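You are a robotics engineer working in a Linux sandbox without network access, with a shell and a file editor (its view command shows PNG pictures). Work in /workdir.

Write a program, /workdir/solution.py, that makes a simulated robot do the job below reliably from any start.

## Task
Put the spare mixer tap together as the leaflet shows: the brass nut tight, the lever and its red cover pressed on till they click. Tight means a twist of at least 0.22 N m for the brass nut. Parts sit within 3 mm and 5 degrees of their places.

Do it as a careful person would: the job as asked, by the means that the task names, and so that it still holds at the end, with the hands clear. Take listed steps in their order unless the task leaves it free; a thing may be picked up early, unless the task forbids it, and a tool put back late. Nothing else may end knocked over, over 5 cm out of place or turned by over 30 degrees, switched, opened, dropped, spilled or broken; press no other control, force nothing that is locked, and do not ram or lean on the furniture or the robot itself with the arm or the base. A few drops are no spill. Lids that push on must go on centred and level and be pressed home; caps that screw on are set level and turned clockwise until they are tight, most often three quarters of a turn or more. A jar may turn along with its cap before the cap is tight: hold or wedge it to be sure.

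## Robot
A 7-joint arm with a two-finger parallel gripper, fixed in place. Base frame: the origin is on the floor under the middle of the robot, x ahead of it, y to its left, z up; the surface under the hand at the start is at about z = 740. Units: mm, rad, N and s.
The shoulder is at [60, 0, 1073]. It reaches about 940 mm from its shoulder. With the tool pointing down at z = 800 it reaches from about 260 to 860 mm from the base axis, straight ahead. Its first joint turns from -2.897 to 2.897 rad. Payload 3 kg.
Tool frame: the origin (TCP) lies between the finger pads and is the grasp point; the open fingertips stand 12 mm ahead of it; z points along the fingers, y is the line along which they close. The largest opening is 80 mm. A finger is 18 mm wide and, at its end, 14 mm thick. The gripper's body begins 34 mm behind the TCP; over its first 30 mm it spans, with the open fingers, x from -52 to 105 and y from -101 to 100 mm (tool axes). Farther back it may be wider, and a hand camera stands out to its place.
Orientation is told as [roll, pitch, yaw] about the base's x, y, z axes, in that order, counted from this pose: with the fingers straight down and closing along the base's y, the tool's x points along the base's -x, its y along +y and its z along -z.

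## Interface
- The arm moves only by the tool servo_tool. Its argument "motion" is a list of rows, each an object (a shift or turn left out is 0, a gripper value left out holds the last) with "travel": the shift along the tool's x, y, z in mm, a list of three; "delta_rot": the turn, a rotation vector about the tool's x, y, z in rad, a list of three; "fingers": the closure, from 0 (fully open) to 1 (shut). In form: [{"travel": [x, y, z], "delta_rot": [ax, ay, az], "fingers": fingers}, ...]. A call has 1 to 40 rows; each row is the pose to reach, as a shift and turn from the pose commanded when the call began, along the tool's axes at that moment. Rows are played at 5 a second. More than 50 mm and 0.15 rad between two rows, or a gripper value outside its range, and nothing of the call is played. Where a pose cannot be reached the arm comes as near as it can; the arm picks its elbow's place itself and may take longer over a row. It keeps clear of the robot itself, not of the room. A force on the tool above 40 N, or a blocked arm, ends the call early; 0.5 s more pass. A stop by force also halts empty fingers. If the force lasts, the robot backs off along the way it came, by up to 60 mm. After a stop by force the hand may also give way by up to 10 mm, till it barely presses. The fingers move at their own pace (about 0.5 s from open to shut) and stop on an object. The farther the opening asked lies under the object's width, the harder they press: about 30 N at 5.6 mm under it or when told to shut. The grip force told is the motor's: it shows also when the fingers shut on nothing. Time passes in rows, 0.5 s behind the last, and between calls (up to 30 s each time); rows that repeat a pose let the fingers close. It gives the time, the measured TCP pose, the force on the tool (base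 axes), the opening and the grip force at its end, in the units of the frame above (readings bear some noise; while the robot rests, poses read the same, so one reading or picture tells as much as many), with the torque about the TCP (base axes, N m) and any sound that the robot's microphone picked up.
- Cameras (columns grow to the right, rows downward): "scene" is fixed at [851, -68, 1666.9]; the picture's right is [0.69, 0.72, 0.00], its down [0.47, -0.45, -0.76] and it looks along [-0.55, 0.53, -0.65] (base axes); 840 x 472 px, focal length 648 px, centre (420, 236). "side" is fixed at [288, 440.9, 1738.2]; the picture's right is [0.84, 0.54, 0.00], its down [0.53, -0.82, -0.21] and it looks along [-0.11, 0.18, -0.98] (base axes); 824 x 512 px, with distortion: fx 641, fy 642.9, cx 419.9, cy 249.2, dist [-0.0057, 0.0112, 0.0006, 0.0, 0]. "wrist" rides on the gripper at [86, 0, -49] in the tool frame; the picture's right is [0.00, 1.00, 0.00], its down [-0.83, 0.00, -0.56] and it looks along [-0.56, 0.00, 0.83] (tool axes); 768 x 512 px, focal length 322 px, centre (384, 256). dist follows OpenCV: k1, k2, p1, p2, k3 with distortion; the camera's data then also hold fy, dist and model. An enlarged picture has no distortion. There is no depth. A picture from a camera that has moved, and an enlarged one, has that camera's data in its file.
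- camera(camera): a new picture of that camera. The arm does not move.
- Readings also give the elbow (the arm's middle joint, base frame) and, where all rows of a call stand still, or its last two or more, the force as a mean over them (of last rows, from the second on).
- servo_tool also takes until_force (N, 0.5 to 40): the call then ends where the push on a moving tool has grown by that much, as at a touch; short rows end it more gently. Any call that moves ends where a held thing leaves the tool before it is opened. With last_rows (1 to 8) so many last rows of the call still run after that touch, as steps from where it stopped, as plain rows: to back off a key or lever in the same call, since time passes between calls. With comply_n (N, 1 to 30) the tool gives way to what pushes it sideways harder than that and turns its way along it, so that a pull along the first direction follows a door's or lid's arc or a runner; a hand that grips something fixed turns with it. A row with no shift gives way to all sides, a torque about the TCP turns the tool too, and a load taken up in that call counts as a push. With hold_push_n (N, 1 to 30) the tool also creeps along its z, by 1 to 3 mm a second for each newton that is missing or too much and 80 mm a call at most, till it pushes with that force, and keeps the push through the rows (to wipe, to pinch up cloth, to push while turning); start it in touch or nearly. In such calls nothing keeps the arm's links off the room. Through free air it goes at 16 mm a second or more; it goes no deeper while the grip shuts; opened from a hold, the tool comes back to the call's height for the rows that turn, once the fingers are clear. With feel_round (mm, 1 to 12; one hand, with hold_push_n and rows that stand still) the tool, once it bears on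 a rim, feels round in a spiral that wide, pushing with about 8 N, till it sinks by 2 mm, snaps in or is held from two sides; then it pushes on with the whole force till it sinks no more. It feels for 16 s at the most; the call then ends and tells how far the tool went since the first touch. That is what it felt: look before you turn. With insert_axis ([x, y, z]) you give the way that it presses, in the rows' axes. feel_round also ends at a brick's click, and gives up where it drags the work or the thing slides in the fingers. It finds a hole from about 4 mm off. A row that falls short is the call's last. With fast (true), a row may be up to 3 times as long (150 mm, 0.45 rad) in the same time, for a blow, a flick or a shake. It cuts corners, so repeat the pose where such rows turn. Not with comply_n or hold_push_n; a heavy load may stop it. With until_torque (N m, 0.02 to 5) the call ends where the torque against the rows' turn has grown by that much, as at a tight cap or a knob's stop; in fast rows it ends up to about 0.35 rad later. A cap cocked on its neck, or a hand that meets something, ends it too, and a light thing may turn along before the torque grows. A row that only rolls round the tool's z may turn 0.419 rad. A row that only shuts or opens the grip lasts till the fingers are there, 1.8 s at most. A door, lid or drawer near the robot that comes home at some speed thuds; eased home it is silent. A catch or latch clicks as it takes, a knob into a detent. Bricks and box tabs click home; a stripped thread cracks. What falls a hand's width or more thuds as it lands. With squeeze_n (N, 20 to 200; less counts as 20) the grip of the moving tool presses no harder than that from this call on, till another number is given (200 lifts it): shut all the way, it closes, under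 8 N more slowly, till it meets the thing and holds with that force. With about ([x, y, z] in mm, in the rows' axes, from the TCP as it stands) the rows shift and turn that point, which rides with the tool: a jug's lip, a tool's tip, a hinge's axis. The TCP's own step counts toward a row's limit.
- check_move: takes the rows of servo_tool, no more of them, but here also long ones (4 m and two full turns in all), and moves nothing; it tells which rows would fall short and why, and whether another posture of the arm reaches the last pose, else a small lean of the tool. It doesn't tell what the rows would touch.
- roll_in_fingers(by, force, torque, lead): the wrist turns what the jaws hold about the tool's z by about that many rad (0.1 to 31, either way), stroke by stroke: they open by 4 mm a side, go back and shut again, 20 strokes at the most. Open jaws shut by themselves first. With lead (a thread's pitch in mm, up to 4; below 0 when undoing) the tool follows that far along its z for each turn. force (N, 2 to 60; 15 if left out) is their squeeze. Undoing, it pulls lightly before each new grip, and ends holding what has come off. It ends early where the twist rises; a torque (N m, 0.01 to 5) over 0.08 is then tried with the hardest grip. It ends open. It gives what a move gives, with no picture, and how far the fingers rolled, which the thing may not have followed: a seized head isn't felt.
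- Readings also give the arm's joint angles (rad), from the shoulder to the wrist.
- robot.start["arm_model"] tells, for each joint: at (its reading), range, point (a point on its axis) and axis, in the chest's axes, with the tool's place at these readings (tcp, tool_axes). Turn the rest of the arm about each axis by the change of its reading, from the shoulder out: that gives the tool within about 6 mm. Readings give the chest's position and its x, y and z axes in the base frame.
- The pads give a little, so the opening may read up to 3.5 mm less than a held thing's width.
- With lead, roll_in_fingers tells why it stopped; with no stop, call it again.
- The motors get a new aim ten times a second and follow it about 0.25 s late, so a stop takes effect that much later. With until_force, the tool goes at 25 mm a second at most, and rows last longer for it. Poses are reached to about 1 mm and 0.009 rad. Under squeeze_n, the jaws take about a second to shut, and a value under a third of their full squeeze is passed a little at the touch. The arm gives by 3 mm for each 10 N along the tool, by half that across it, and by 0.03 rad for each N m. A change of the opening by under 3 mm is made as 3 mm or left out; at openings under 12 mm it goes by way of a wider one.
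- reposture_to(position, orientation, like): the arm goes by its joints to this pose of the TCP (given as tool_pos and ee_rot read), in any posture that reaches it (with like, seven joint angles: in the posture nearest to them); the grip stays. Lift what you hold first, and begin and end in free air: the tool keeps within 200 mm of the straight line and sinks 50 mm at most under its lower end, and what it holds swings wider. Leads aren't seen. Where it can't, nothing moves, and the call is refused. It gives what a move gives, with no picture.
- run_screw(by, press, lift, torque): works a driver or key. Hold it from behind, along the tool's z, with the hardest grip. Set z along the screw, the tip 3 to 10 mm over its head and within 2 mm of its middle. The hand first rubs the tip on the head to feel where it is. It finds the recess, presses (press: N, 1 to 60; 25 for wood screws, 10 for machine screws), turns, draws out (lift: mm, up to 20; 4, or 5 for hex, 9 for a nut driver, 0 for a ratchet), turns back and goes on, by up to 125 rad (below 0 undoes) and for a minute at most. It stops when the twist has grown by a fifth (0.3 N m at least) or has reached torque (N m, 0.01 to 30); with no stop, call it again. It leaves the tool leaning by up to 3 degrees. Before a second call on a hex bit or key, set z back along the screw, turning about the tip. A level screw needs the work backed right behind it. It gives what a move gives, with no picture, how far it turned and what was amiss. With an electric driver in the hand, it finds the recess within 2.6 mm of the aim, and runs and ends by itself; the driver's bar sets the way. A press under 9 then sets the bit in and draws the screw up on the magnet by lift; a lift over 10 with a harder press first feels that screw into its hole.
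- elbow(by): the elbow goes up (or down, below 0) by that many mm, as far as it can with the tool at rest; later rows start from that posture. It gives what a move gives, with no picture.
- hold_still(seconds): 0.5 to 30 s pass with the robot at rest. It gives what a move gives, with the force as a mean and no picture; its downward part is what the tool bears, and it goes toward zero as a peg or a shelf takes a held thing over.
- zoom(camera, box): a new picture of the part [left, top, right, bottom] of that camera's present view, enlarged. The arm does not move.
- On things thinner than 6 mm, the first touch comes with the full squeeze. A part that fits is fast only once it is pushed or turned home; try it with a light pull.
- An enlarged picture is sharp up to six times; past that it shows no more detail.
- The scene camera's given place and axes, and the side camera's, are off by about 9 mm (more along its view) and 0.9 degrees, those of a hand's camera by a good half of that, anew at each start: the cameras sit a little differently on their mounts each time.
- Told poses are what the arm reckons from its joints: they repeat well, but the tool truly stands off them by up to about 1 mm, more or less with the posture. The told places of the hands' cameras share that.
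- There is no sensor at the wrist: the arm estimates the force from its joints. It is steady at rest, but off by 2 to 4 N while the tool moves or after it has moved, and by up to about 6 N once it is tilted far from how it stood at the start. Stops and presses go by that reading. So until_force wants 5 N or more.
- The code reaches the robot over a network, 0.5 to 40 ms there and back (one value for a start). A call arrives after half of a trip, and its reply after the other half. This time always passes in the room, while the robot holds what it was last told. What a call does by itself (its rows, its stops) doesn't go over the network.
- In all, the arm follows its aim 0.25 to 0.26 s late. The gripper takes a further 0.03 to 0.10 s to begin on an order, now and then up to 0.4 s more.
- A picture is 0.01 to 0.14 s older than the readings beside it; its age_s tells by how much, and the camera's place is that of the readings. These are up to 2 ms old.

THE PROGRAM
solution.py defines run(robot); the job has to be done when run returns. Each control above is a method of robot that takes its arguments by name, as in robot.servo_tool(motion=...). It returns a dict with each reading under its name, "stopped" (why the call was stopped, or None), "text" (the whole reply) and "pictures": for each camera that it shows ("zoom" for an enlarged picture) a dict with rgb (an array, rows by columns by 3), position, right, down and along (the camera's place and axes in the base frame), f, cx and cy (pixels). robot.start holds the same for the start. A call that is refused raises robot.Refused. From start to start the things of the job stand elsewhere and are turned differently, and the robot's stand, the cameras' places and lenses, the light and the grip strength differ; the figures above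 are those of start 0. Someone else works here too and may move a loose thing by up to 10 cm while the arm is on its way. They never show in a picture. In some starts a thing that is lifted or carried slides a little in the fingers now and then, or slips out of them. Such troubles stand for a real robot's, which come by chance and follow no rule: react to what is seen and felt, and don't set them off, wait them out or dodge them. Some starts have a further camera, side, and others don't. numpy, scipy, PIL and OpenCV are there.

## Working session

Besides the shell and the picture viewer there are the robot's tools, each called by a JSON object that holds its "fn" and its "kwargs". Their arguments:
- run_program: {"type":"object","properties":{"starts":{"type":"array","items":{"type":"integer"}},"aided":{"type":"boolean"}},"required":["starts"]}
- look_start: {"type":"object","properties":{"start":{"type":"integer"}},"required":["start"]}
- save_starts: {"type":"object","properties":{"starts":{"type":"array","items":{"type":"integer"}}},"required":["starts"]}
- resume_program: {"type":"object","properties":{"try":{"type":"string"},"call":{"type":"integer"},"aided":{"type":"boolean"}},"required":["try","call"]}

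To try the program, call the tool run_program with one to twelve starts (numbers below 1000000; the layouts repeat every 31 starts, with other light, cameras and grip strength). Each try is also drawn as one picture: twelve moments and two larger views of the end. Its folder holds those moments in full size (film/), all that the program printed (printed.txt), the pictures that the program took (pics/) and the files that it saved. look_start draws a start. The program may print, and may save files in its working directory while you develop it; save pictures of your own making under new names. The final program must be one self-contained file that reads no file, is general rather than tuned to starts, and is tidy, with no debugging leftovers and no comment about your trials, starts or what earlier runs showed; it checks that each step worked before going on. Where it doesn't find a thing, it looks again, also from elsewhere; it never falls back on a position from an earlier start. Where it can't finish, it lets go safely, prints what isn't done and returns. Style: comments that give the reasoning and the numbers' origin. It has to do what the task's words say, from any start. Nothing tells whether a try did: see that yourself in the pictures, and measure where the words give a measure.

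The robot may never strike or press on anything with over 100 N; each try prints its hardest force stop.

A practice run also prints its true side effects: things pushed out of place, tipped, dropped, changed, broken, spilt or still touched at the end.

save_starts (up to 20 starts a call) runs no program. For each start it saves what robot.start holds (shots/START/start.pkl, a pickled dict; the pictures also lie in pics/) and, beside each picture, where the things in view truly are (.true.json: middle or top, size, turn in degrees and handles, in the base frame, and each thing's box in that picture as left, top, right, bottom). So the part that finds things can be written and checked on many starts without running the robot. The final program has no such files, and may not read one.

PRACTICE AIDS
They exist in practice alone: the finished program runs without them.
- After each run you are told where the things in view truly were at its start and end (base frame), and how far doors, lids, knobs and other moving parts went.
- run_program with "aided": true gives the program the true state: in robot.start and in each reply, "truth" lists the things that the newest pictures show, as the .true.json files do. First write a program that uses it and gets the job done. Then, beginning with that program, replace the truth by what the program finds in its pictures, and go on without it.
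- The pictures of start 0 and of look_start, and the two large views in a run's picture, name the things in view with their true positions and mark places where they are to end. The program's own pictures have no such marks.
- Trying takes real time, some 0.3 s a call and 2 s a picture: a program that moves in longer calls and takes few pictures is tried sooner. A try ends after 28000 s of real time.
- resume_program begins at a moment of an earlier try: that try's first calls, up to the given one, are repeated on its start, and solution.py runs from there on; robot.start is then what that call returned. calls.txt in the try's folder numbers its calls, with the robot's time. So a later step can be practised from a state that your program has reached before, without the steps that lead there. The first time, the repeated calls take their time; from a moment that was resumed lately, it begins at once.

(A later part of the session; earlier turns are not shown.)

```bash
cd /workdir && ls && wc -l src/*.py && cat src/a_base.py src/b_shapes.py
```

```text
cal.pkl
data.pkl
dev.py
exp
h.py
he0.npy
he9.npy
m8.pkl
mkdata.py
mont.py
pics
refine.py
runs
shots
solution.py
src
start0
t1.py
t10.py
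t11.py
t12.py
t13.py
t14.py
t15.py
t16.py
t17.py
t18.py
t19.py
t2.py
t20.py
t21.py
t22.py
t23.py
t24.py
t25.py
t26.py
t27.py
t28.py
t29.py
t3.py
t4.py
t5.py
t6.py
t7.py
t8.py
t9.py
tab.py
  112 src/a_base.py
  249 src/b_shapes.py
  286 src/c_vision.py
   14 src/d_find0.py
  117 src/e_arm.py
  243 src/f_find.py
 1021 total
"""Puts the spare mixer tap together as its leaflet shows.

All measuring is done with the hand camera. Colours tell roughly where a part is; the edges of a model of
the part then tell its pose to a fraction of a millimetre. Lengths are in mm, angles in rad, forces in N.
"""
import itertools
from collections import namedtuple

import cv2
import numpy as np
from scipy.ndimage import binary_fill_holes, gaussian_filter1d, maximum_filter
from scipy.spatial import cKDTree
from scipy.spatial.transform import Rotation
from scipy.stats import norm, qmc

TABLE = 740.0                       # height of the bench, as the task gives it
X, Y, Z = np.eye(3)


class Trouble(Exception):
    """A step did not work out; the text says what."""


# ---------------------------------------------------------------------------------------------- geometry

def unit(v):
    v = np.asarray(v, float)
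    return v / (np.linalg.norm(v, axis=-1, keepdims=True) + 1e-12)


def turn(vector):
    return Rotation.from_rotvec(vector).as_matrix()


def turn_of(matrix):
    return Rotation.from_matrix(matrix).as_rotvec()


def heading(v):
    return float(np.arctan2(v[1], v[0]))


def level(angle):
    return np.array([np.cos(angle), np.sin(angle), 0.0])


def wrap(angle):
    return (angle + np.pi) % (2 * np.pi) - np.pi


def angle_between(a, b):
    return float(np.arccos(np.clip(unit(a) @ unit(b), -1, 1)))


def turn_onto(a, b):
    """The smallest turn that takes direction a to direction b."""
    axis = np.cross(a, b)
    if np.linalg.norm(axis) < 1e-9:
        axis = np.cross(a, X if abs(unit(a)[0]) < 0.9 else Y)
    return turn(unit(axis) * angle_between(a, b))


def ramp(value, low, high):
    return np.clip((value - low) / (high - low), 0, 1)


class Pose:
    """A rigid placement. Called with points, it places them."""

    def __init__(self, R=np.eye(3), t=(0, 0, 0)):
        self.R, self.t = np.array(R, float), np.array(t, float)

    def __call__(self, points):
        return np.asarray(points, float) @ self.R.T + self.t

    def __matmul__(self, other):
        return Pose(self.R @ other.R, self(other.t))

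    def inv(self):
        return Pose(self.R.T, -self.t @ self.R)

    def shifted(self, by):
        return Pose(self.R, self.t + by)

    def twisted(self, twist):
        """Shifted by twist[:3] and turned about its own origin by twist[3:]."""
        return Pose(turn(twist[3:6]) @ self.R, self.t + twist[:3])

    def toward(self, other, share):
        return self.twisted(share * np.r_[other.t - self.t, turn_of(other.R @ self.R.T)])

    @property
    def axis(self):
        return self.R[:, 2]

    @property
    def tilt(self):
        return angle_between(self.axis, Z)

    @property
    def yaw(self):
        return heading(self.R[:, 0])


def standing(place, yaw=0.0):
    return Pose(turn(Z * yaw), place)


def fingers_down(yaw):
    """Tool axes with the fingers straight down; the hand camera then looks along the heading `yaw`."""
    return turn(Z * yaw) @ np.diag([-1.0, 1.0, -1.0])


# ------------------------------------------------------------------------------------------------ shapes

class Turned:
    """A solid of revolution.

    `outline` runs (radius, height) from the bottom outward, up and back in. `rims` are the indices of the
    corners that show as a crisp circle.
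    """
    CELL = 0.25

    def __init__(self, outline, stuff, rims=(), at=(0, 0, 0), axis=Z):
        self.outline, self.stuff, self.rims = np.array(outline, float), stuff, rims
        self.frame = Pose(turn_onto(Z, axis), at)
        self.low = self.outline[:, 1].min()
        cells = (self.outline - [0, self.low]) / self.CELL
        self.section = np.zeros(np.ceil(cells.max(0)[::-1]).astype(int) + 2, np.uint8)
        cv2.fillPoly(self.section, [np.round(cells).astype(np.int32)], 1)
        self.section = cv2.erode(self.section, None)        # so that a grazing line of sight passes

    def faces(self):
        """Each piece of the outline with its outward normal, as (radial, axial)."""
        for a, b in zip(self.outline, np.roll(self.outline, -1, 0)):
            if a[0] + b[0] > 0:
                yield a, b, unit([b[1] - a[1], a[0] - b[0]])

    def holds(self, points):
        q = self.frame.inv()(points)
        col = np.round(np.hypot(q[..., 0], q[..., 1]) / self.CELL).astype(int)
        row = np.round((q[..., 2] - self.low) / self.CELL).astype(int)
        rows, cols = self.section.shape
        return (row >= 0) & (self.section[np.clip(row, 0, rows - 1), np.minimum(col, cols - 1)] > 0)

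    def skin(self, step):
        points, normals = [], []
        for a, b, n in self.faces():
            count = max(1, round(np.linalg.norm(b - a) / step))
            for r, h in a + np.outer((np.arange(count) + 0.5) / count, b - a):
                out = ring(max(6, round(2 * np.pi * r / step)))
                points.append(r * out + h * Z)
                normals.append(n[0] * out + n[1] * Z)
        return self.frame(np.vstack(points)), np.vstack(normals) @ self.frame.R.T

    def edges(self, eye, up, step):
        """Points on the edges that a camera at `eye` may see, and the edges' directions there."""
        eye, up = self.frame.inv()(eye), up @ self.frame.R
        points, along = [np.zeros((0, 3))], [np.zeros((0, 3))]
        for r, h in self.outline[list(self.rims)]:
            out = ring(max(16, round(2 * np.pi * r / step)))
            points.append(r * out + h * Z)
            along.append(np.cross(Z, out))
        for a, b, n in self.faces():
            length = np.linalg.norm(b - a)
            if n[0] < 0.9 or length < 4:
                continue
            out = ring(360)
            normals = n[0] * out + n[1] * Z
            to_eye = unit(eye - (a[0] + b[0]) / 2 * out - (a[1] + b[1]) / 2 * Z)
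            facing = (normals * to_eye).sum(1)
            lines = np.sign(facing) != np.sign(np.roll(facing, 1))
            if self.stuff == 'chrome':
                # Chrome mirrors the bench below the horizon and the room above it. That border is sharper
                # than the outline. The bench's edge lies about 0.1 rad under the true horizon.
                rise = (2 * facing[:, None] * normals - to_eye) @ up + 0.1
                lines |= (np.sign(rise) != np.sign(np.roll(rise, 1))) & (facing > 0.25) & (abs(up[2]) < 0.6)
            count = max(2, round(length / step))
            profile = a + np.outer((np.arange(count) + 0.5) / count, b - a)
            for o in out[lines]:
                points.append(np.outer(profile[:, 0], o) + np.outer(profile[:, 1], Z))
                along.append(np.tile(unit((b - a)[0] * o + (b - a)[1] * Z), (count, 1)))
        return self.frame(np.vstack(points)), np.vstack(along) @ self.frame.R.T


class Block:
    """A box between two corners. Of its edges only those round its top are taken as crisp."""

    def __init__(self, low, high, stuff, frame=Pose(), rounding=0.0):
        self.half = (np.array(high, float) - low) / 2
        self.frame = frame @ Pose(t=np.array(low) + self.half)
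        self.stuff, self.rounding = stuff, rounding

    def holds(self, points):
        return (abs(self.frame.inv()(points)) < self.half - 0.3 * self.rounding).all(-1)

    def distance(self, points):
        beyond = abs(self.frame.inv()(points)) - self.half
        return np.linalg.norm(np.maximum(beyond, 0), axis=-1) + np.minimum(beyond.max(-1), 0)

    def skin(self, step):
        points, normals = [], []
        for k, side in itertools.product(range(3), (-1, 1)):
            ticks = [np.linspace(-h, h, max(2, round(2 * h / step) + 1)) for h in self.half]
            ticks[k] = [side * self.half[k]]
            points.append(np.stack(np.meshgrid(*ticks), -1).reshape(-1, 3))
            normals.append(np.tile(side * np.eye(3)[k], (len(points[-1]), 1)))
        return self.frame(np.vstack(points)), np.vstack(normals) @ self.frame.R.T

    def edges(self, eye, up, step):
        corners = (self.half - 0.3 * self.rounding) * [[-1, -1, 1], [1, -1, 1], [1, 1, 1], [-1, 1, 1]]
        return Lines(self.frame(np.stack([corners, np.roll(corners, -1, 0)], 1))).edges(eye, up, step)


class Lines:
    """Straight edges without a body."""

    def __init__(self, ends):
        self.ends = np.array(ends, float)

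    def holds(self, points):
        return np.zeros(points.shape[:-1], bool)

    def edges(self, eye, up, step):
        points, along = [], []
        for a, b in self.ends:
            count = max(2, round(np.linalg.norm(b - a) / step))
            points.append(a + np.outer((np.arange(count) + 0.5) / count, b - a))
            along.append(np.tile(unit(b - a), (count, 1)))
        return np.vstack(points), np.vstack(along)


def ring(count):
    angles = np.arange(count) * 2 * np.pi / count
    return np.c_[np.cos(angles), np.sin(angles), np.zeros(count)]


def rod(start, end, radius, stuff):
    span = np.array(end, float) - start
    length = np.linalg.norm(span)
    return Turned([(0, 0), (radius, 0), (radius, length), (0, length)], stuff, at=start, axis=span)


def washer(inner, outer, height, stuff):
    return Turned([(inner, 0), (outer, 0), (outer, height), (inner, height)], stuff, rims=(0, 1, 2, 3))


class Shape:
    """A rigid thing made of solids, with points spread over its surface."""
    SIGHT = np.r_[0.9:12:0.9, 12:60:2.4, 60:160:5]       # where a line of sight is tested for cover

    def __init__(self, *solids, step=3.0):
        self.solids = solids
        bodies = [s for s in solids if not isinstance(s, Lines)]
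        skins = [s.skin(step) for s in bodies]
        points, normals = (np.vstack(v) for v in zip(*skins))
        stuff = np.concatenate([[s.stuff] * len(p) for s, (p, _) in zip(bodies, skins)])
        bare = ~self.holds(points + 0.8 * normals)
        self.points, self.normals, self.stuff = points[bare], normals[bare], stuff[bare]
        self.middle, self.size = (self.points.min(0) + self.points.max(0)) / 2, np.ptp(self.points, axis=0)

    def holds(self, points):
        return np.any([s.holds(points) for s in self.solids], 0)

    def hides(self, points, eye):
        return self.holds(points[:, None] + unit(eye - points)[:, None] * self.SIGHT[:, None]).any(1)

    def edges(self, eye, up, step):
        points, along = (np.vstack(v) for v in zip(*[s.edges(eye, up, step) for s in self.solids]))
        seen = ~self.hides(points, eye)
        return points[seen], along[seen]


# The kit's sizes were measured with the hand camera. Each part's origin is the middle of its bottom face,
# z is up as it sits in the tap, and the spout's pipe and the lever's handle point along -x.
PLATE_TOP, POST_TOP = 10.0, 115.0
BODY = Shape(
    Turned([(0, PLATE_TOP), (20.55, PLATE_TOP), (20.55, 100), (20.55, 113.8), (17.85, 114), (17.85, 85), (0, 85)],
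           'brass', rims=(2, 3, 4)),
    Block((-50, -50, 0), (50, 50, 10.6), 'dark', rounding=0.5),
    Block((-72, -12.2, 0), (-49.5, 12.2, 1.7), 'chrome'), Block((49.5, -12.2, 0), (72, 12.2, 1.7), 'chrome'), step=4.0)

SHAPES = {
    'base seal': Shape(washer(21.3, 28.45, 5, 'black')),
    'plinth ring': Shape(Turned([(21.3, 0), (29.8, 0), (28.1, 13.7), (21.3, 13.7)], 'chrome', rims=(1, 2, 3))),
    'slip ring': Shape(washer(21.1, 28.1, 5, 'white')),
    'spout': Shape(
        Turned([(21.1, 0), (27.5, 0), (27.5, 55), (21.1, 55)], 'chrome', rims=(0, 1, 2, 3)),
        rod((-26, 0, 26), (-143, 0, 76.5), 9.8, 'chrome'), rod((-143, 0, 76.5), (-158, 0, 76), 9.8, 'chrome'),
        rod((-158, 0, 76), (-164, 0, 63), 9.8, 'chrome'), rod((-164, 0, 63), (-164, 0, 50), 9.8, 'chrome'),
        Turned([(0, 40), (11.5, 40), (11.5, 51), (0, 51)], 'chrome', rims=(1, 2), at=(-164, 0, 0))),
    'cartridge': Shape(
        Turned([(0, 0), (16.5, 0), (17.4, 0.9), (17.4, 33.7), (0, 33.7)], 'blue', rims=(2, 3)),
        Turned([(0, 33.7), (11.55, 33.7), (11.55, 48.8), (10.5, 49.8), (0, 49.8)], 'white', rims=(1, 2)),
        Turned([(0, 49.8), (4.5, 49.8), (4.5, 66.8), (3.5, 67.8), (0, 67.8)], 'white', rims=(1, 3)), step=2.0),
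    'brass nut': Shape(Turned([(21, 0), (24.85, 0), (24.85, 16), (24.2, 16.8), (12.25, 16.8), (12.25, 11.6),
                               (21, 11.6)], 'brass', rims=(0, 1, 3, 4, 5))),
    'dome cover': Shape(Turned([(26.5, 0), (28.7, 0), (28.7, 24), (27.3, 29), (24, 33), (18.5, 35.3), (12.7, 36.1),
                                (12.7, 33.8), (22, 31), (26.5, 24)], 'chrome', rims=(0, 1, 6))),
    'lever': Shape(
        Turned([(0, 0), (22, 0), (21, 22), (18, 25), (0, 25)], 'chrome', rims=(1, 2, 3)),
        Turned([(0, 25), (3.8, 25), (3.8, 30), (2.8, 31), (0, 31)], 'brass', rims=(3,)),
        Block((-80, -8.9, -6.5), (0, 8.9, 0), 'chrome', Pose(turn(Y * 0.18), (-18, 0, 20.8)), rounding=2.0), step=2.5),
    'red cover': Shape(Turned([(0, 0), (8.9, 0), (8.9, 9.8), (6, 13), (0, 13)], 'red', rims=(1, 2, 3)), step=2.0),
}

LEAFLET = ('base seal', 'plinth ring', 'slip ring', 'spout', 'slip ring', 'cartridge', 'brass nut', 'dome cover',
           'lever', 'red cover')

# A place to grip: a cylinder by its middle, axis, half length and width. `offset` shifts it along the fingers'
# line: the rubber seal goes oval in a grip across it, so it is taken by its wall.
Hold = namedtuple('Hold', 'middle axis half width offset', defaults=(0.0,))

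# How a part goes on: it is taken by its first hold with the TCP at one of `heights` over its bottom. Its bottom
# is then `over` the bench when it clears the tap, meets what guides it at `entry`, and is let go at `release`.
Recipe = namedtuple('Recipe', 'holds heights over entry release')
RECIPES = {
    'base seal': Recipe([Hold(Z * 2.5, Z, 2.5, 7.2, 24.9)], (13.5,), POST_TOP, POST_TOP, 110),
    # The hand's face lies 34 behind the TCP, so a ring can be carried only some 40 down the post.
    'plinth ring': Recipe([Hold(Z * 7, Z, 7, 58.5)], (14.5,), POST_TOP, POST_TOP, 72),
    'slip ring': Recipe([Hold(Z * 2.5, Z, 2.5, 56.2)], (9.5, 12.8), POST_TOP, POST_TOP, 77),
    'spout': Recipe([Hold(Z * 27.5, Z, 27.5, 55), Hold(np.array([-62, 0, 41.5]), unit([-117, 0, 50.5]), 24, 19.6)],
                    (48,), POST_TOP, POST_TOP, 36),
    'cartridge': Recipe([Hold(Z * 42, Z, 8, 23.1), Hold(Z * 17, Z, 16, 34.8)], (48,), POST_TOP, POST_TOP, 83),
    'brass nut': Recipe([Hold(Z * 8, Z, 8, 49.7)], (16,), 153, 124, 107),
    'dome cover': Recipe([Hold(Z * 12, Z, 12, 57.4)], (26,), 153, 124, 94),
    'lever': Recipe([Hold(Z * 11, Z, 11, 43)], (18,), 153, 153, 130),
    'red cover': Recipe([Hold(Z * 5, Z, 5, 17.8)], (14,), 167, 167, 157),
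}
# Where each part's bottom ends up over the bench, in the leaflet's order: the sum of the heights below it.
SEATS = (12, 17, 31, 36, 91, 85, 107, 96, 136, 161.3)

# What else stands on the bench. The rings start on the board's rail, the spout at times on its two pegs.
BOARD_TOP, RAIL_TOP = 12.0, 20.0
BOARD = Shape(Block((-85, -135, 0), (85, 135, BOARD_TOP), 'dark'), Block((37, -120, BOARD_TOP), (53, 120, RAIL_TOP), 'dark'),
              Turned([(0, 12), (19, 12), (19, 52), (0, 52)], 'dark', rims=(2,), at=(-45, -90, 0)),
              Turned([(0, 12), (9, 12), (9, 52), (0, 52)], 'dark', rims=(2,), at=(-45, 74, 0)), step=5.0)
POT = Shape(Turned([(0, 0), (27.5, 0), (27.5, 95), (25, 95), (25, 4), (0, 4)], 'teal', rims=(1, 2, 3)), step=5.0)
KNOB = Shape(Turned([(0, 0), (7, 2), (12, 9), (12, 16), (7, 23), (0, 25)], 'teal'), step=4.0)


def finger_edges(opening):
    """The crisp edges of both fingers as the hand camera sees them, in the tool frame."""
    ends = np.array([[(7.6, 1.5, 10.1), (7.6, 13, 10.1)],         # outline of the tip
                     [(8.4, 9.3, -5), (7.7, 9.6, 8.5)],           # black pad against white finger
                     [(-8.7, 0.8, -5.7), (-8.7, 7.3, -5.7)],      # far edge of the pad's back
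                     [(-8.7, -0.1, -5), (-8.7, -0.1, 0)],               # far edge of the pad's face
                     [(-7.5, 8.05, -5.9), (7, 8.05, -5.9)]])        # pad's back against the finger
    ends = ends + [0, opening / 2, 0]
    return Lines(np.vstack([ends, ends * [1, -1, 1]]))


def finger_blocks(opening):
    """Pads and shanks of both fingers in the tool frame: 18 wide, 14 thick, ending 12 past the TCP."""
    blocks = []
    for side in (1, -1):
        for inner, outer, half, back, front in ((0, 14.5, 9, -7, 12), (8, 26, 10.5, -36, -7)):
            y = sorted(side * (opening / 2 + np.array([inner, outer])))
            blocks.append(Block((-half, y[0], back), (half, y[1], front), 'black'))
    return blocks
```

```bash
cd /workdir && cat src/c_vision.py src/d_find0.py src/e_arm.py
```

```text
# ---------------------------------------------------------------------------------------------- pictures

# The hand camera's place in the tool frame as the task gives it: columns are right, down and along.
MOUNT = Pose(turn(Y * -0.598) @ np.array([[0, -1, 0], [1, 0, 0], [0, 0, 1]]), (86, 0, -49))


def log_colours(rgb, blur):
    """Brightness, warmth (red over blue) and greenness. Light and colour cast only add constants to these."""
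    c = np.log(cv2.GaussianBlur(rgb.astype(np.float32), (0, 0), blur) + 8)
    return np.dstack([c[..., :2].mean(2), c[..., 0] - c[..., 2], c[..., 1] - (c[..., 0] + c[..., 2]) / 2])


def bench_colour(rgb):
    c = log_colours(rgb, 1.0).reshape(-1, 3)
    wood = (c[:, 0] > 4.2) & (abs(c[:, 1] - 0.8) < 0.4) & (abs(c[:, 2] - 0.07) < 0.1)
    return np.median(c[wood], 0) if wood.mean() > 0.03 else None


def stuff_map(colours, stuff):
    """How much each pixel looks like the material, from 0 to 1. Colours are counted from the bench's.

    Measured (warmth, greenness): grey (-0.5, -0.04), brass (0.8 and more, 0.35), red (0.6, -0.55),
    blue (-1.5, -0.1), teal (-0.9, 0.4). Dark wood has the bench's hue and is 0.7 to 0.9 darker.
    """
    light, warm, green = np.moveaxis(colours, -1, 0)
    if stuff in ('chrome', 'white', 'black'):
        grey = ramp(warm, -0.17, -0.33) * ramp(warm, -1.05, -0.85) * ramp(abs(green + 0.04), 0.22, 0.14)
        return grey * {'chrome': ramp(light, -1.3, -0.8), 'white': ramp(light, -0.25, 0.15),
                       'black': ramp(light, -0.35, -0.7)}[stuff]
    if stuff == 'brass':
        return ramp(green, 0.09, 0.18) * ramp(warm, 0.05, 0.3)
    if stuff == 'red':
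        return ramp(green, -0.18, -0.32) * ramp(warm, -0.2, 0.05)
    if stuff == 'blue':
        return ramp(warm, -0.85, -1.1) * ramp(green, 0.15, 0.03)
    if stuff == 'teal':
        return ramp(green, 0.1, 0.2) * ramp(warm, -0.3, -0.5)
    wood = ramp(warm, -0.35, -0.2) * ramp(warm, 0.7, 0.5) * ramp(abs(green + 0.02), 0.18, 0.1)
    dark = np.maximum(ramp(light, -0.4, -0.65), ramp(green, -0.02, -0.045) * ramp(light, -0.05, -0.25))
    return wood * (dark if stuff == 'dark' else 1 - dark)


class View:
    """A picture and its camera. For the hand camera, `mount` replaces the told place on the gripper."""

    def __init__(self, picture, bench, mount=None, opening=80.0):
        self.rgb = picture['rgb']
        self.focal = picture['f']
        self.centre = np.array([picture['cx'], picture['cy']]) - 0.5
        axes = Rotation.from_matrix(np.c_[picture['right'], picture['down'], picture['along']]).as_matrix()
        self.camera = Pose(axes, picture['position'])
        self.colours = (log_colours(self.rgb, 0.8) - bench).astype(np.float32)
        self.maps = {}
        self.fingers, self.opening = [], opening
        if mount is not None:
            self.tool = self.camera @ MOUNT.inv()
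            self.camera = self.tool @ mount
            self.fingers = finger_blocks(opening)

    def project(self, points):
        q = self.camera.inv()(points)
        return self.centre + self.focal * q[..., :2] / np.maximum(q[..., 2:], 1e-3)

    def open_pixels(self):
        """1 where the picture shows the room, 0 where a finger is in the way."""
        if 'open' not in self.maps:
            mask = np.ones(self.rgb.shape[:2], np.float32)
            for block in self.fingers:
                corners = block.frame((block.half + 0.5) * list(itertools.product((-1, 1), repeat=3)))
                outline = cv2.convexHull(self.project(self.tool(corners)).astype(np.int32))
                cv2.fillConvexPoly(mask, outline, 0)
            self.maps['open'] = mask
        return self.maps['open']

    def read(self, image, points):
        """The image's values where the points fall, 0 outside of it."""
        pixels = np.clip(self.project(points), -9, 9999).astype(np.float32).reshape(-1, 2)
        count = len(pixels)
        pixels = np.resize(pixels, (count // 1024 + 1, 1024, 2))     # remap takes no very long rows
        values = cv2.remap(image, pixels, None, cv2.INTER_LINEAR).reshape((-1,) + image.shape[2:])
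        return values[:count].reshape(points.shape[:-1] + image.shape[2:])

    def likeness_map(self, stuff):
        if stuff not in self.maps:
            self.maps[stuff] = stuff_map(self.colours, stuff).astype(np.float32)
        return self.maps[stuff]

    def likeness(self, stuff, points):
        return self.read(self.likeness_map(stuff), points)

    def shows(self, points):
        """Which points fall inside the picture with no finger in front of them."""
        pixels = self.project(points)
        seen = ((pixels > 3) & (pixels < np.array(self.rgb.shape[1::-1]) - 4)).all(-1)
        if self.fingers:
            near, eye = self.tool.inv()(points), self.tool.inv()(self.camera.t)
            path = eye + unit(near - eye)[:, None] * np.arange(60.0, 130.0, 2.0)[:, None]
            before = np.arange(60.0, 130.0, 2.0) < np.linalg.norm(near - eye, axis=1)[:, None] - 1
            seen &= ~(np.any([b.holds(path) for b in self.fingers], 0) & before).any(1)
        return seen


def shared_likeness(views, stuff, points):
    """The likeness at points in space, as a mean over the views that show them."""
    shown = [v.read(v.open_pixels(), points) for v in views]
    total = sum(v.likeness(stuff, points) * s for v, s in zip(views, shown))
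    return total / np.maximum(sum(shown), min(len(views), 1.5))


# ------------------------------------------------------------------------------------------ edge fitting

TRIALS = norm.ppf(qmc.Halton(6, seed=0).random(3000) * 0.998 + 0.001)


class Clues:
    """The edges that one view shows near a model's edges.

    For each model point, `across` is the direction that crosses its edge in the picture, and `strength`
    tells how sharp a step in colour lies at each of the `offsets` (mm) along that direction.
    """

    def __init__(self, view, points, along, reach):
        self.view, self.points = view, points
        self.across = unit(np.cross(points - view.camera.t, along))
        self.offsets = np.linspace(-reach, reach, 81)
        pixel = np.linalg.norm(points.mean(0) - view.camera.t) / view.focal if len(points) else 1.0
        self.pixel = pixel
        if not len(points):
            self.strength = np.zeros((0, 81))
            return
        line = points[:, None] + self.across[:, None] * self.offsets[:, None]
        # Three parallel scans, so that grain and edges that run another way count for little.
        scans = [view.read(view.colours, line + (along * k * max(pixel, 0.35))[:, None]) for k in (-2, 0, 2)]
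        colours = np.mean(scans, 0) * [1.0, 1.5, 2.0]               # shadows change brightness but not hue
        step = self.offsets[1] - self.offsets[0]
        blur = max(0.8 * step, 0.7 * pixel, 0.1)
        slope = np.linalg.norm(gaussian_filter1d(colours, blur / step, axis=1, order=1, mode='nearest'), axis=2)
        jump = slope * 2.5 * np.hypot(blur, pixel) / step
        inside = view.read(np.ones(view.rgb.shape[:2], np.float32), line) > 0.99
        self.strength = jump * (maximum_filter(~inside, (1, 9)) == 0)

    def peaks(self, count=4):
        """Offsets and weights of the sharpest steps at each point."""
        s = self.strength
        before, at, after = s[:, :-2], s[:, 1:-1], s[:, 2:]
        height = np.where((at > before) & (at >= after), at, 0)
        where = self.offsets[1:-1] + (self.offsets[1] - self.offsets[0]) * np.clip(
            0.5 * (after - before) / np.maximum(2 * at - before - after, 1e-6), -0.5, 0.5)
        best = np.argsort(-height, 1)[:, :count]
        height = np.take_along_axis(height, best, 1)
        return np.take_along_axis(where, best, 1), height ** 2 / (height ** 2 + 0.2 ** 2)

    def by_thing(self, origin):
        """How a twist of the thing about `origin` moves each point across its edge."""
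        return np.c_[self.across, np.cross(self.points - origin, self.across)]

    def by_camera(self):
        """The same for a twist of the camera in its own axes."""
        R = self.view.camera.R
        return -self.by_thing(self.view.camera.t) @ np.kron(np.eye(2), R)

    def matched(self, within):
        where, weight = self.peaks()
        return (weight * (abs(where) < max(within, 1.2 * self.pixel))).max(1, initial=0)


def gather(view, shape, pose, reach, others=()):
    """Clues for a shape at a pose. `others` are (shape, pose) of things that may stand before it."""
    points, along = shape.edges(pose.inv()(view.camera.t), Z @ pose.R, np.clip(shape.size.max() / 40, 0.8, 2.5))
    points, along = pose(points), along @ pose.R.T
    seen = view.shows(points)
    for other, place in others:
        seen &= ~other.hides(place.inv()(points), place.inv()(view.camera.t))
    return Clues(view, points[seen], along[seen], reach)


def best_twist(effect, clues, spread, offset, reach):
    """The change of the unknowns that lays the most model points on edges.

    `effect` tells how each unknown moves each point, `spread` is each unknown's expected size and `offset`
    how far it has moved already. Many trial changes are scored; the best are polished by least squares.
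    """
    where, weight = (np.vstack(v) for v in zip(*[c.peaks() for c in clues]))
    if len(where) < 12:
        return np.zeros(len(spread))
    effect, offset = effect * spread, offset / spread
    grid = np.linspace(-reach, reach, 61)
    table = (weight[..., None] * np.exp(-0.5 * ((where[..., None] - grid) / (reach / 7)) ** 2)).max(1)
    table[:, [0, -1]] = 0
    # Trials spread as the unknowns do, but no wider than the scans reach.
    shaping = np.linalg.inv(np.linalg.cholesky(np.eye(len(spread)) + effect.T @ effect / len(effect) / (0.3 * reach) ** 2))
    trials = np.zeros((len(TRIALS), len(spread)))
    trials[1:, :6] = TRIALS[1:] * np.linspace(0.3, 1.2, len(TRIALS) - 1)[:, None]
    trials = trials @ shaping
    some = np.arange(0, len(effect), max(1, len(effect) // 300))
    cells = np.clip(np.rint((trials @ effect[some].T / reach + 1) * 30).astype(int), 0, 60)
    trials = trials[np.r_[0, np.argsort(-table[some, cells].sum(1))[:10]]]
    pixel = max(c.pixel for c in clues)
    stiffness = 1 / len(effect) ** 0.5       # points along one edge share their errors
    for width in np.maximum(reach * np.array([0.25, 0.2, 0.15, 0.12, 0.1, 0.08, 0.06]), max(0.7 * pixel, 0.12)):
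        miss = where - (trials @ effect.T)[..., None]
        pull = weight * np.exp(-0.5 * (miss / width) ** 2)
        score = pull.max(2).sum(1) * stiffness - 0.1 * ((trials + offset) ** 2).sum(1)
        pull = pull / (pull.sum(2, keepdims=True) + 0.3) * stiffness / width ** 2
        normal = np.einsum('tn,ni,nj->tij', pull.sum(2), effect, effect, optimize=True) + np.eye(len(spread))
        trials = trials + np.linalg.solve(normal, ((pull * miss).sum(2) @ effect - trials - offset)[..., None])[..., 0]
    return trials[np.argmax(score)] * spread


def fit(views, shape, pose, spread, axes=np.eye(3), reach=8.0, others=()):
    """Lays a shape's edges on the views' edges. Gives the pose and the share of the edges that was found.

    `spread` is how far the given pose may be off: three shifts and three turns along `axes`. With several
    views each may be off sideways by 0.002 rad, as the arm's own error differs from posture to posture.
    """
    to_world = np.kron(np.eye(2), axes)
    loose = 2 * len(views) if len(views) > 1 else 0
    spread = np.r_[np.maximum(spread, [0.01] * 3 + [1e-4] * 3), [0.002] * loose]
    offset = np.zeros(len(spread))
    cameras = [v.camera for v in views]
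    floor = max(1.0, 4 * max(np.linalg.norm(pose.t - v.camera.t) / v.focal for v in views))
    for reach in np.maximum(reach * np.array([1, 0.7, 0.4, 0.2, 0.1]), floor):
        clues = [gather(v, shape, pose, reach, others) for v in views]
        effect = [np.c_[c.by_thing(pose.t) @ to_world, np.zeros((len(c.points), loose))] for c in clues]
        for k in range(loose // 2):
            effect[k][:, 6 + 2 * k:8 + 2 * k] = clues[k].by_camera()[:, 3:5]
        change = best_twist(np.vstack(effect), clues, spread, offset, reach)
        offset += change
        pose = pose.twisted(to_world @ change[:6])
        for k in range(loose // 2):
            views[k].camera = cameras[k] @ Pose(turn(np.r_[offset[6 + 2 * k:8 + 2 * k], 0]))
    found = np.concatenate([gather(v, shape, pose, floor, others).matched(0.45) for v in views])
    for view, camera in zip(views, cameras):
        view.camera = camera
    return pose, float(found.sum() / max(len(found), 30))


def colour_match(views, shape, pose, others=()):
    """The share of the shape's surface that has the right colour in the views; None if too little shows."""
    likes = []
    for view in views:
        eye = pose.inv()(view.camera.t)
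        to_eye = unit(eye - shape.points)
        facing = (shape.normals * to_eye).sum(1)
        mirrored_up = (2 * facing[:, None] * shape.normals - to_eye) @ (Z @ pose.R)
        # Chrome looks grey only where it mirrors the room, not the bench.
        index = np.flatnonzero((facing > 0.25) & ((shape.stuff != 'chrome') | (mirrored_up > 0.15)))
        index = index[::max(1, len(index) // 250)]
        points = pose(shape.points[index])
        seen = view.shows(points) & ~shape.hides(shape.points[index], eye)
        for other, place in others:
            seen &= ~other.hides(place.inv()(points), place.inv()(view.camera.t))
        if seen.sum() >= max(6, 0.25 * len(index)):
            likes.append(np.concatenate([view.likeness(s, points[seen & (shape.stuff[index] == s)])
                                         for s in set(shape.stuff[index][seen])]).mean())
    return float(np.mean(likes)) if likes else None


def calibrate(views, finger_view, body):
    """Finds the camera's true place on the gripper together with the tap body's pose.

    The fingers pin the camera down where parts will be held; the body, seen from all sides, fixes its tilt.
    The task puts the camera's error at some 5 mm (more along its view) and 0.009 rad.
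    """
    points, along = finger_edges(finger_view.opening).edges(None, None, 0.4)
    points, along = finger_view.tool(points), along @ finger_view.tool.R.T
    spread = np.array([6, 6, 9, 0.008, 0.008, 0.008, 10, 10, 1.5, 0.1])

    def refine(offset, reaches, with_body):
        for reach in reaches:
            mount, pose = MOUNT @ Pose(turn(offset[3:6]), offset[:3]), body.twisted(np.r_[offset[6:9], 0, 0, offset[9]])
            for view in views + [finger_view]:
                view.camera = view.tool @ mount
            clues = [Clues(finger_view, points, along, reach)] + [gather(v, BODY, pose, reach) for v in with_body]
            effect = [np.c_[c.by_camera(), c.by_thing(pose.t)[:, [0, 1, 2, 5]] * (k > 0)] for k, c in enumerate(clues)]
            offset = offset + best_twist(np.vstack(effect), clues, spread, offset, reach)
        found = [c.matched(0.5).mean() for c in clues]
        return min(found[0], np.mean(found)), offset, mount, pose

    starts = [np.r_[shift, np.zeros(7)] for shift in itertools.product((-11, -4, 4, 11), (-11, -4, 4, 11), (-11, 0, 11))]
    offset = max((refine(s, (8, 5, 3, 1.5, 1.2), []) for s in starts), key=lambda r: r[0])[1]
    refine(offset, [1.2], [])
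    body = fit(views, BODY, body, [8, 8, 1, 0, 0, 0.1], reach=14)[0]
    quality, _, mount, body = refine(offset, (3, 3, 2, 1.5, 1.2, 1.2, 1.2), views)
    return mount, body, quality

def post_candidates(views, centre, radius):
    """Places where a tall brass tube stands on a dark plate, the likeliest first."""
    ticks = np.arange(-radius, radius + 1, 6.0)
    floor = np.stack(np.meshgrid(centre[0] + ticks, centre[1] + ticks, [TABLE], indexing='ij'), -1)[:, :, 0]

    def mean(stuff, offsets):
        return np.mean([shared_likeness(views, stuff, floor + o) for o in offsets], 0)

    tube = mean('brass', [h * Z + o for h in (20, 45, 70, 95, 110) for o in ring(3) * 10])
    score = tube * (0.5 + mean('dark', ring(12) * 38 + PLATE_TOP * Z)) - mean('brass', ring(12) * 60 + 60 * Z)
    score[np.linalg.norm(floor[..., :2], axis=-1) > 900] = 0          # beyond the arm: the leaflet's drawings
    peaks = (score == maximum_filter(score, 15)) & (score > 0.35)
    return floor[peaks][np.argsort(-score[peaks])], np.sort(-score[peaks])


# --------------------------------------------------------------------------------------------------- arm

SHOULDER = np.array([60.0, 0.0, 1073.0])


def bearing(place):
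    return heading(place - SHOULDER)


def swing_of(pose):
    """The hand's turn against the arm's plane. Joint 7 allows -2.08 to 3.65 rad of it."""
    upright = turn_onto(pose.axis, -Z) @ pose.R
    return wrap(heading(-upright[:, 0]) - bearing(pose.t) - 0.785) + 0.785


def hand_pose(place, swing=0.0, lean=(0, 0, 0)):
    return Pose(turn(lean) @ fingers_down(bearing(place) + swing), place)


def stretch(pose):
    """How far the wrist lies from the shoulder; the arm is straight at 719.

    By the arm model the wrist lies 207 behind the TCP and 88 off the tool's axis.
    """
    flange = pose.t - 207 * pose.axis - SHOULDER
    return float(np.linalg.norm(flange - 88 * unit(flange - (flange @ pose.axis) * pose.axis)))


def poses_between(start, goal, stride, spin):
    """Rows from one pose to another that speed up and slow down gently and keep joint 7 within its range."""
    swings = swing_of(start), swing_of(goal)
    leans = [turn_of(turn_onto(-Z, p.axis)) for p in (start, goal)]
    yaw = bearing(start.t) + swings[0]
    yaw_change = wrap(bearing(goal.t) - bearing(start.t)) + swings[1] - swings[0]
    rows = max(np.linalg.norm(goal.t - start.t) / stride,
               (abs(yaw_change) + np.linalg.norm(leans[1] - leans[0])) / spin)
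    speeds = np.ones(int(np.ceil(rows + 1e-6)))
    if rows > 2:
        speeds = np.r_[0.4, speeds[1:], 0.6, 0.25]
    return [Pose(turn(leans[0] + s * (leans[1] - leans[0])) @ fingers_down(yaw + s * yaw_change),
                 start.t + s * (goal.t - start.t)) for s in np.cumsum(speeds) / speeds.sum()]


class Arm:
    """The robot's calls, in terms of poses in the base frame."""

    def __init__(self, robot):
        self.robot = robot
        self.bias = np.zeros(3)         # the told TCP stands a little off the one that the camera's place gives
        self.mount = MOUNT
        self.bench = None
        self.note(robot.start)

    def note(self, reply):
        self.reply = reply
        self.tool = Pose(Rotation.from_euler('xyz', reply['ee_rot']).as_matrix() @ fingers_down(0),
                         reply['tool_pos'] + self.bias)
        self.opening = reply['gripper_width']
        self.force = np.array(reply['wrist_force'])
        self.stopped = reply['stopped']

    def play(self, poses, opening=None, **options):
        """Moves through the poses. True if nothing stopped the move."""
        grip = {} if opening is None else {'fingers': float(np.clip(1 - opening / 80, 0, 1))}
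        while poses:
            steps = [self.tool.inv() @ p for p in poses[:40]]
            count = next((k for k, s in enumerate(steps) if np.linalg.norm(turn_of(s.R)) > 2.9), 40)
            rows = [dict(travel=s.t.tolist(), delta_rot=turn_of(s.R).tolist(), **grip) for s in steps[:count]]
            self.note(self.robot.servo_tool(motion=rows, **options))
            if self.stopped:
                return False
            poses = poses[count:]
        return True

    def go(self, *goals, stride=45.0, spin=0.135, **options):
        poses = [self.tool]
        for goal in goals:
            poses += poses_between(poses[-1], goal, stride, spin)
        return self.play(poses[1:] + poses[-1:], **options)

    def shift(self, by, **options):
        return self.go(self.tool.shifted(np.array(by, float)), **options)

    def settle(self, goal, within=0.3):
        """Friction leaves the arm up to a millimetre short; a few small moves take that out."""
        for _ in range(4):
            if np.linalg.norm(goal.t - self.tool.t) < within and angle_between(goal.axis, self.tool.axis) < 0.004:
                return
            self.go(goal, stride=10)

    def grip(self, opening, rows=3, **options):
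        self.play([self.tool] * rows, opening, **options)

    def look(self, box=None):
        """A view from the hand camera: all of it, or the box (left, top, right, bottom) enlarged."""
        if box is None:
            picture = self.robot.camera(camera='wrist')['pictures']['wrist']
        else:
            picture = self.robot.zoom(camera='wrist', box=[int(round(b)) for b in box])['pictures']['zoom']
        view = View(picture, self.bench, self.mount, self.opening)
        self.bias = self.bias + view.tool.t - self.tool.t
        self.tool = view.tool
        return view

    def look_at(self, points, margin):
        """An enlarged view that holds the points with a margin in mm round them."""
        lens = self.robot.start['pictures']['wrist']
        size = np.array(lens['rgb'].shape[1::-1])
        q = (self.tool @ self.mount).inv()(points).reshape(-1, 3)
        depth = np.maximum(q[:, 2:], 30)
        low = np.clip(size / 2 + lens['f'] * ((q[:, :2] - margin) / depth).min(0), 0, size)
        high = np.clip(size / 2 + lens['f'] * ((q[:, :2] + margin) / depth).max(0), 0, size)
        half = size / 2 * np.clip(((high - low) / size).max(), 1 / 6, 1)       # sharp up to six times
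        middle = np.clip((low + high) / 2, half, size - half)
        return self.look(np.r_[middle - half, middle + half])
```

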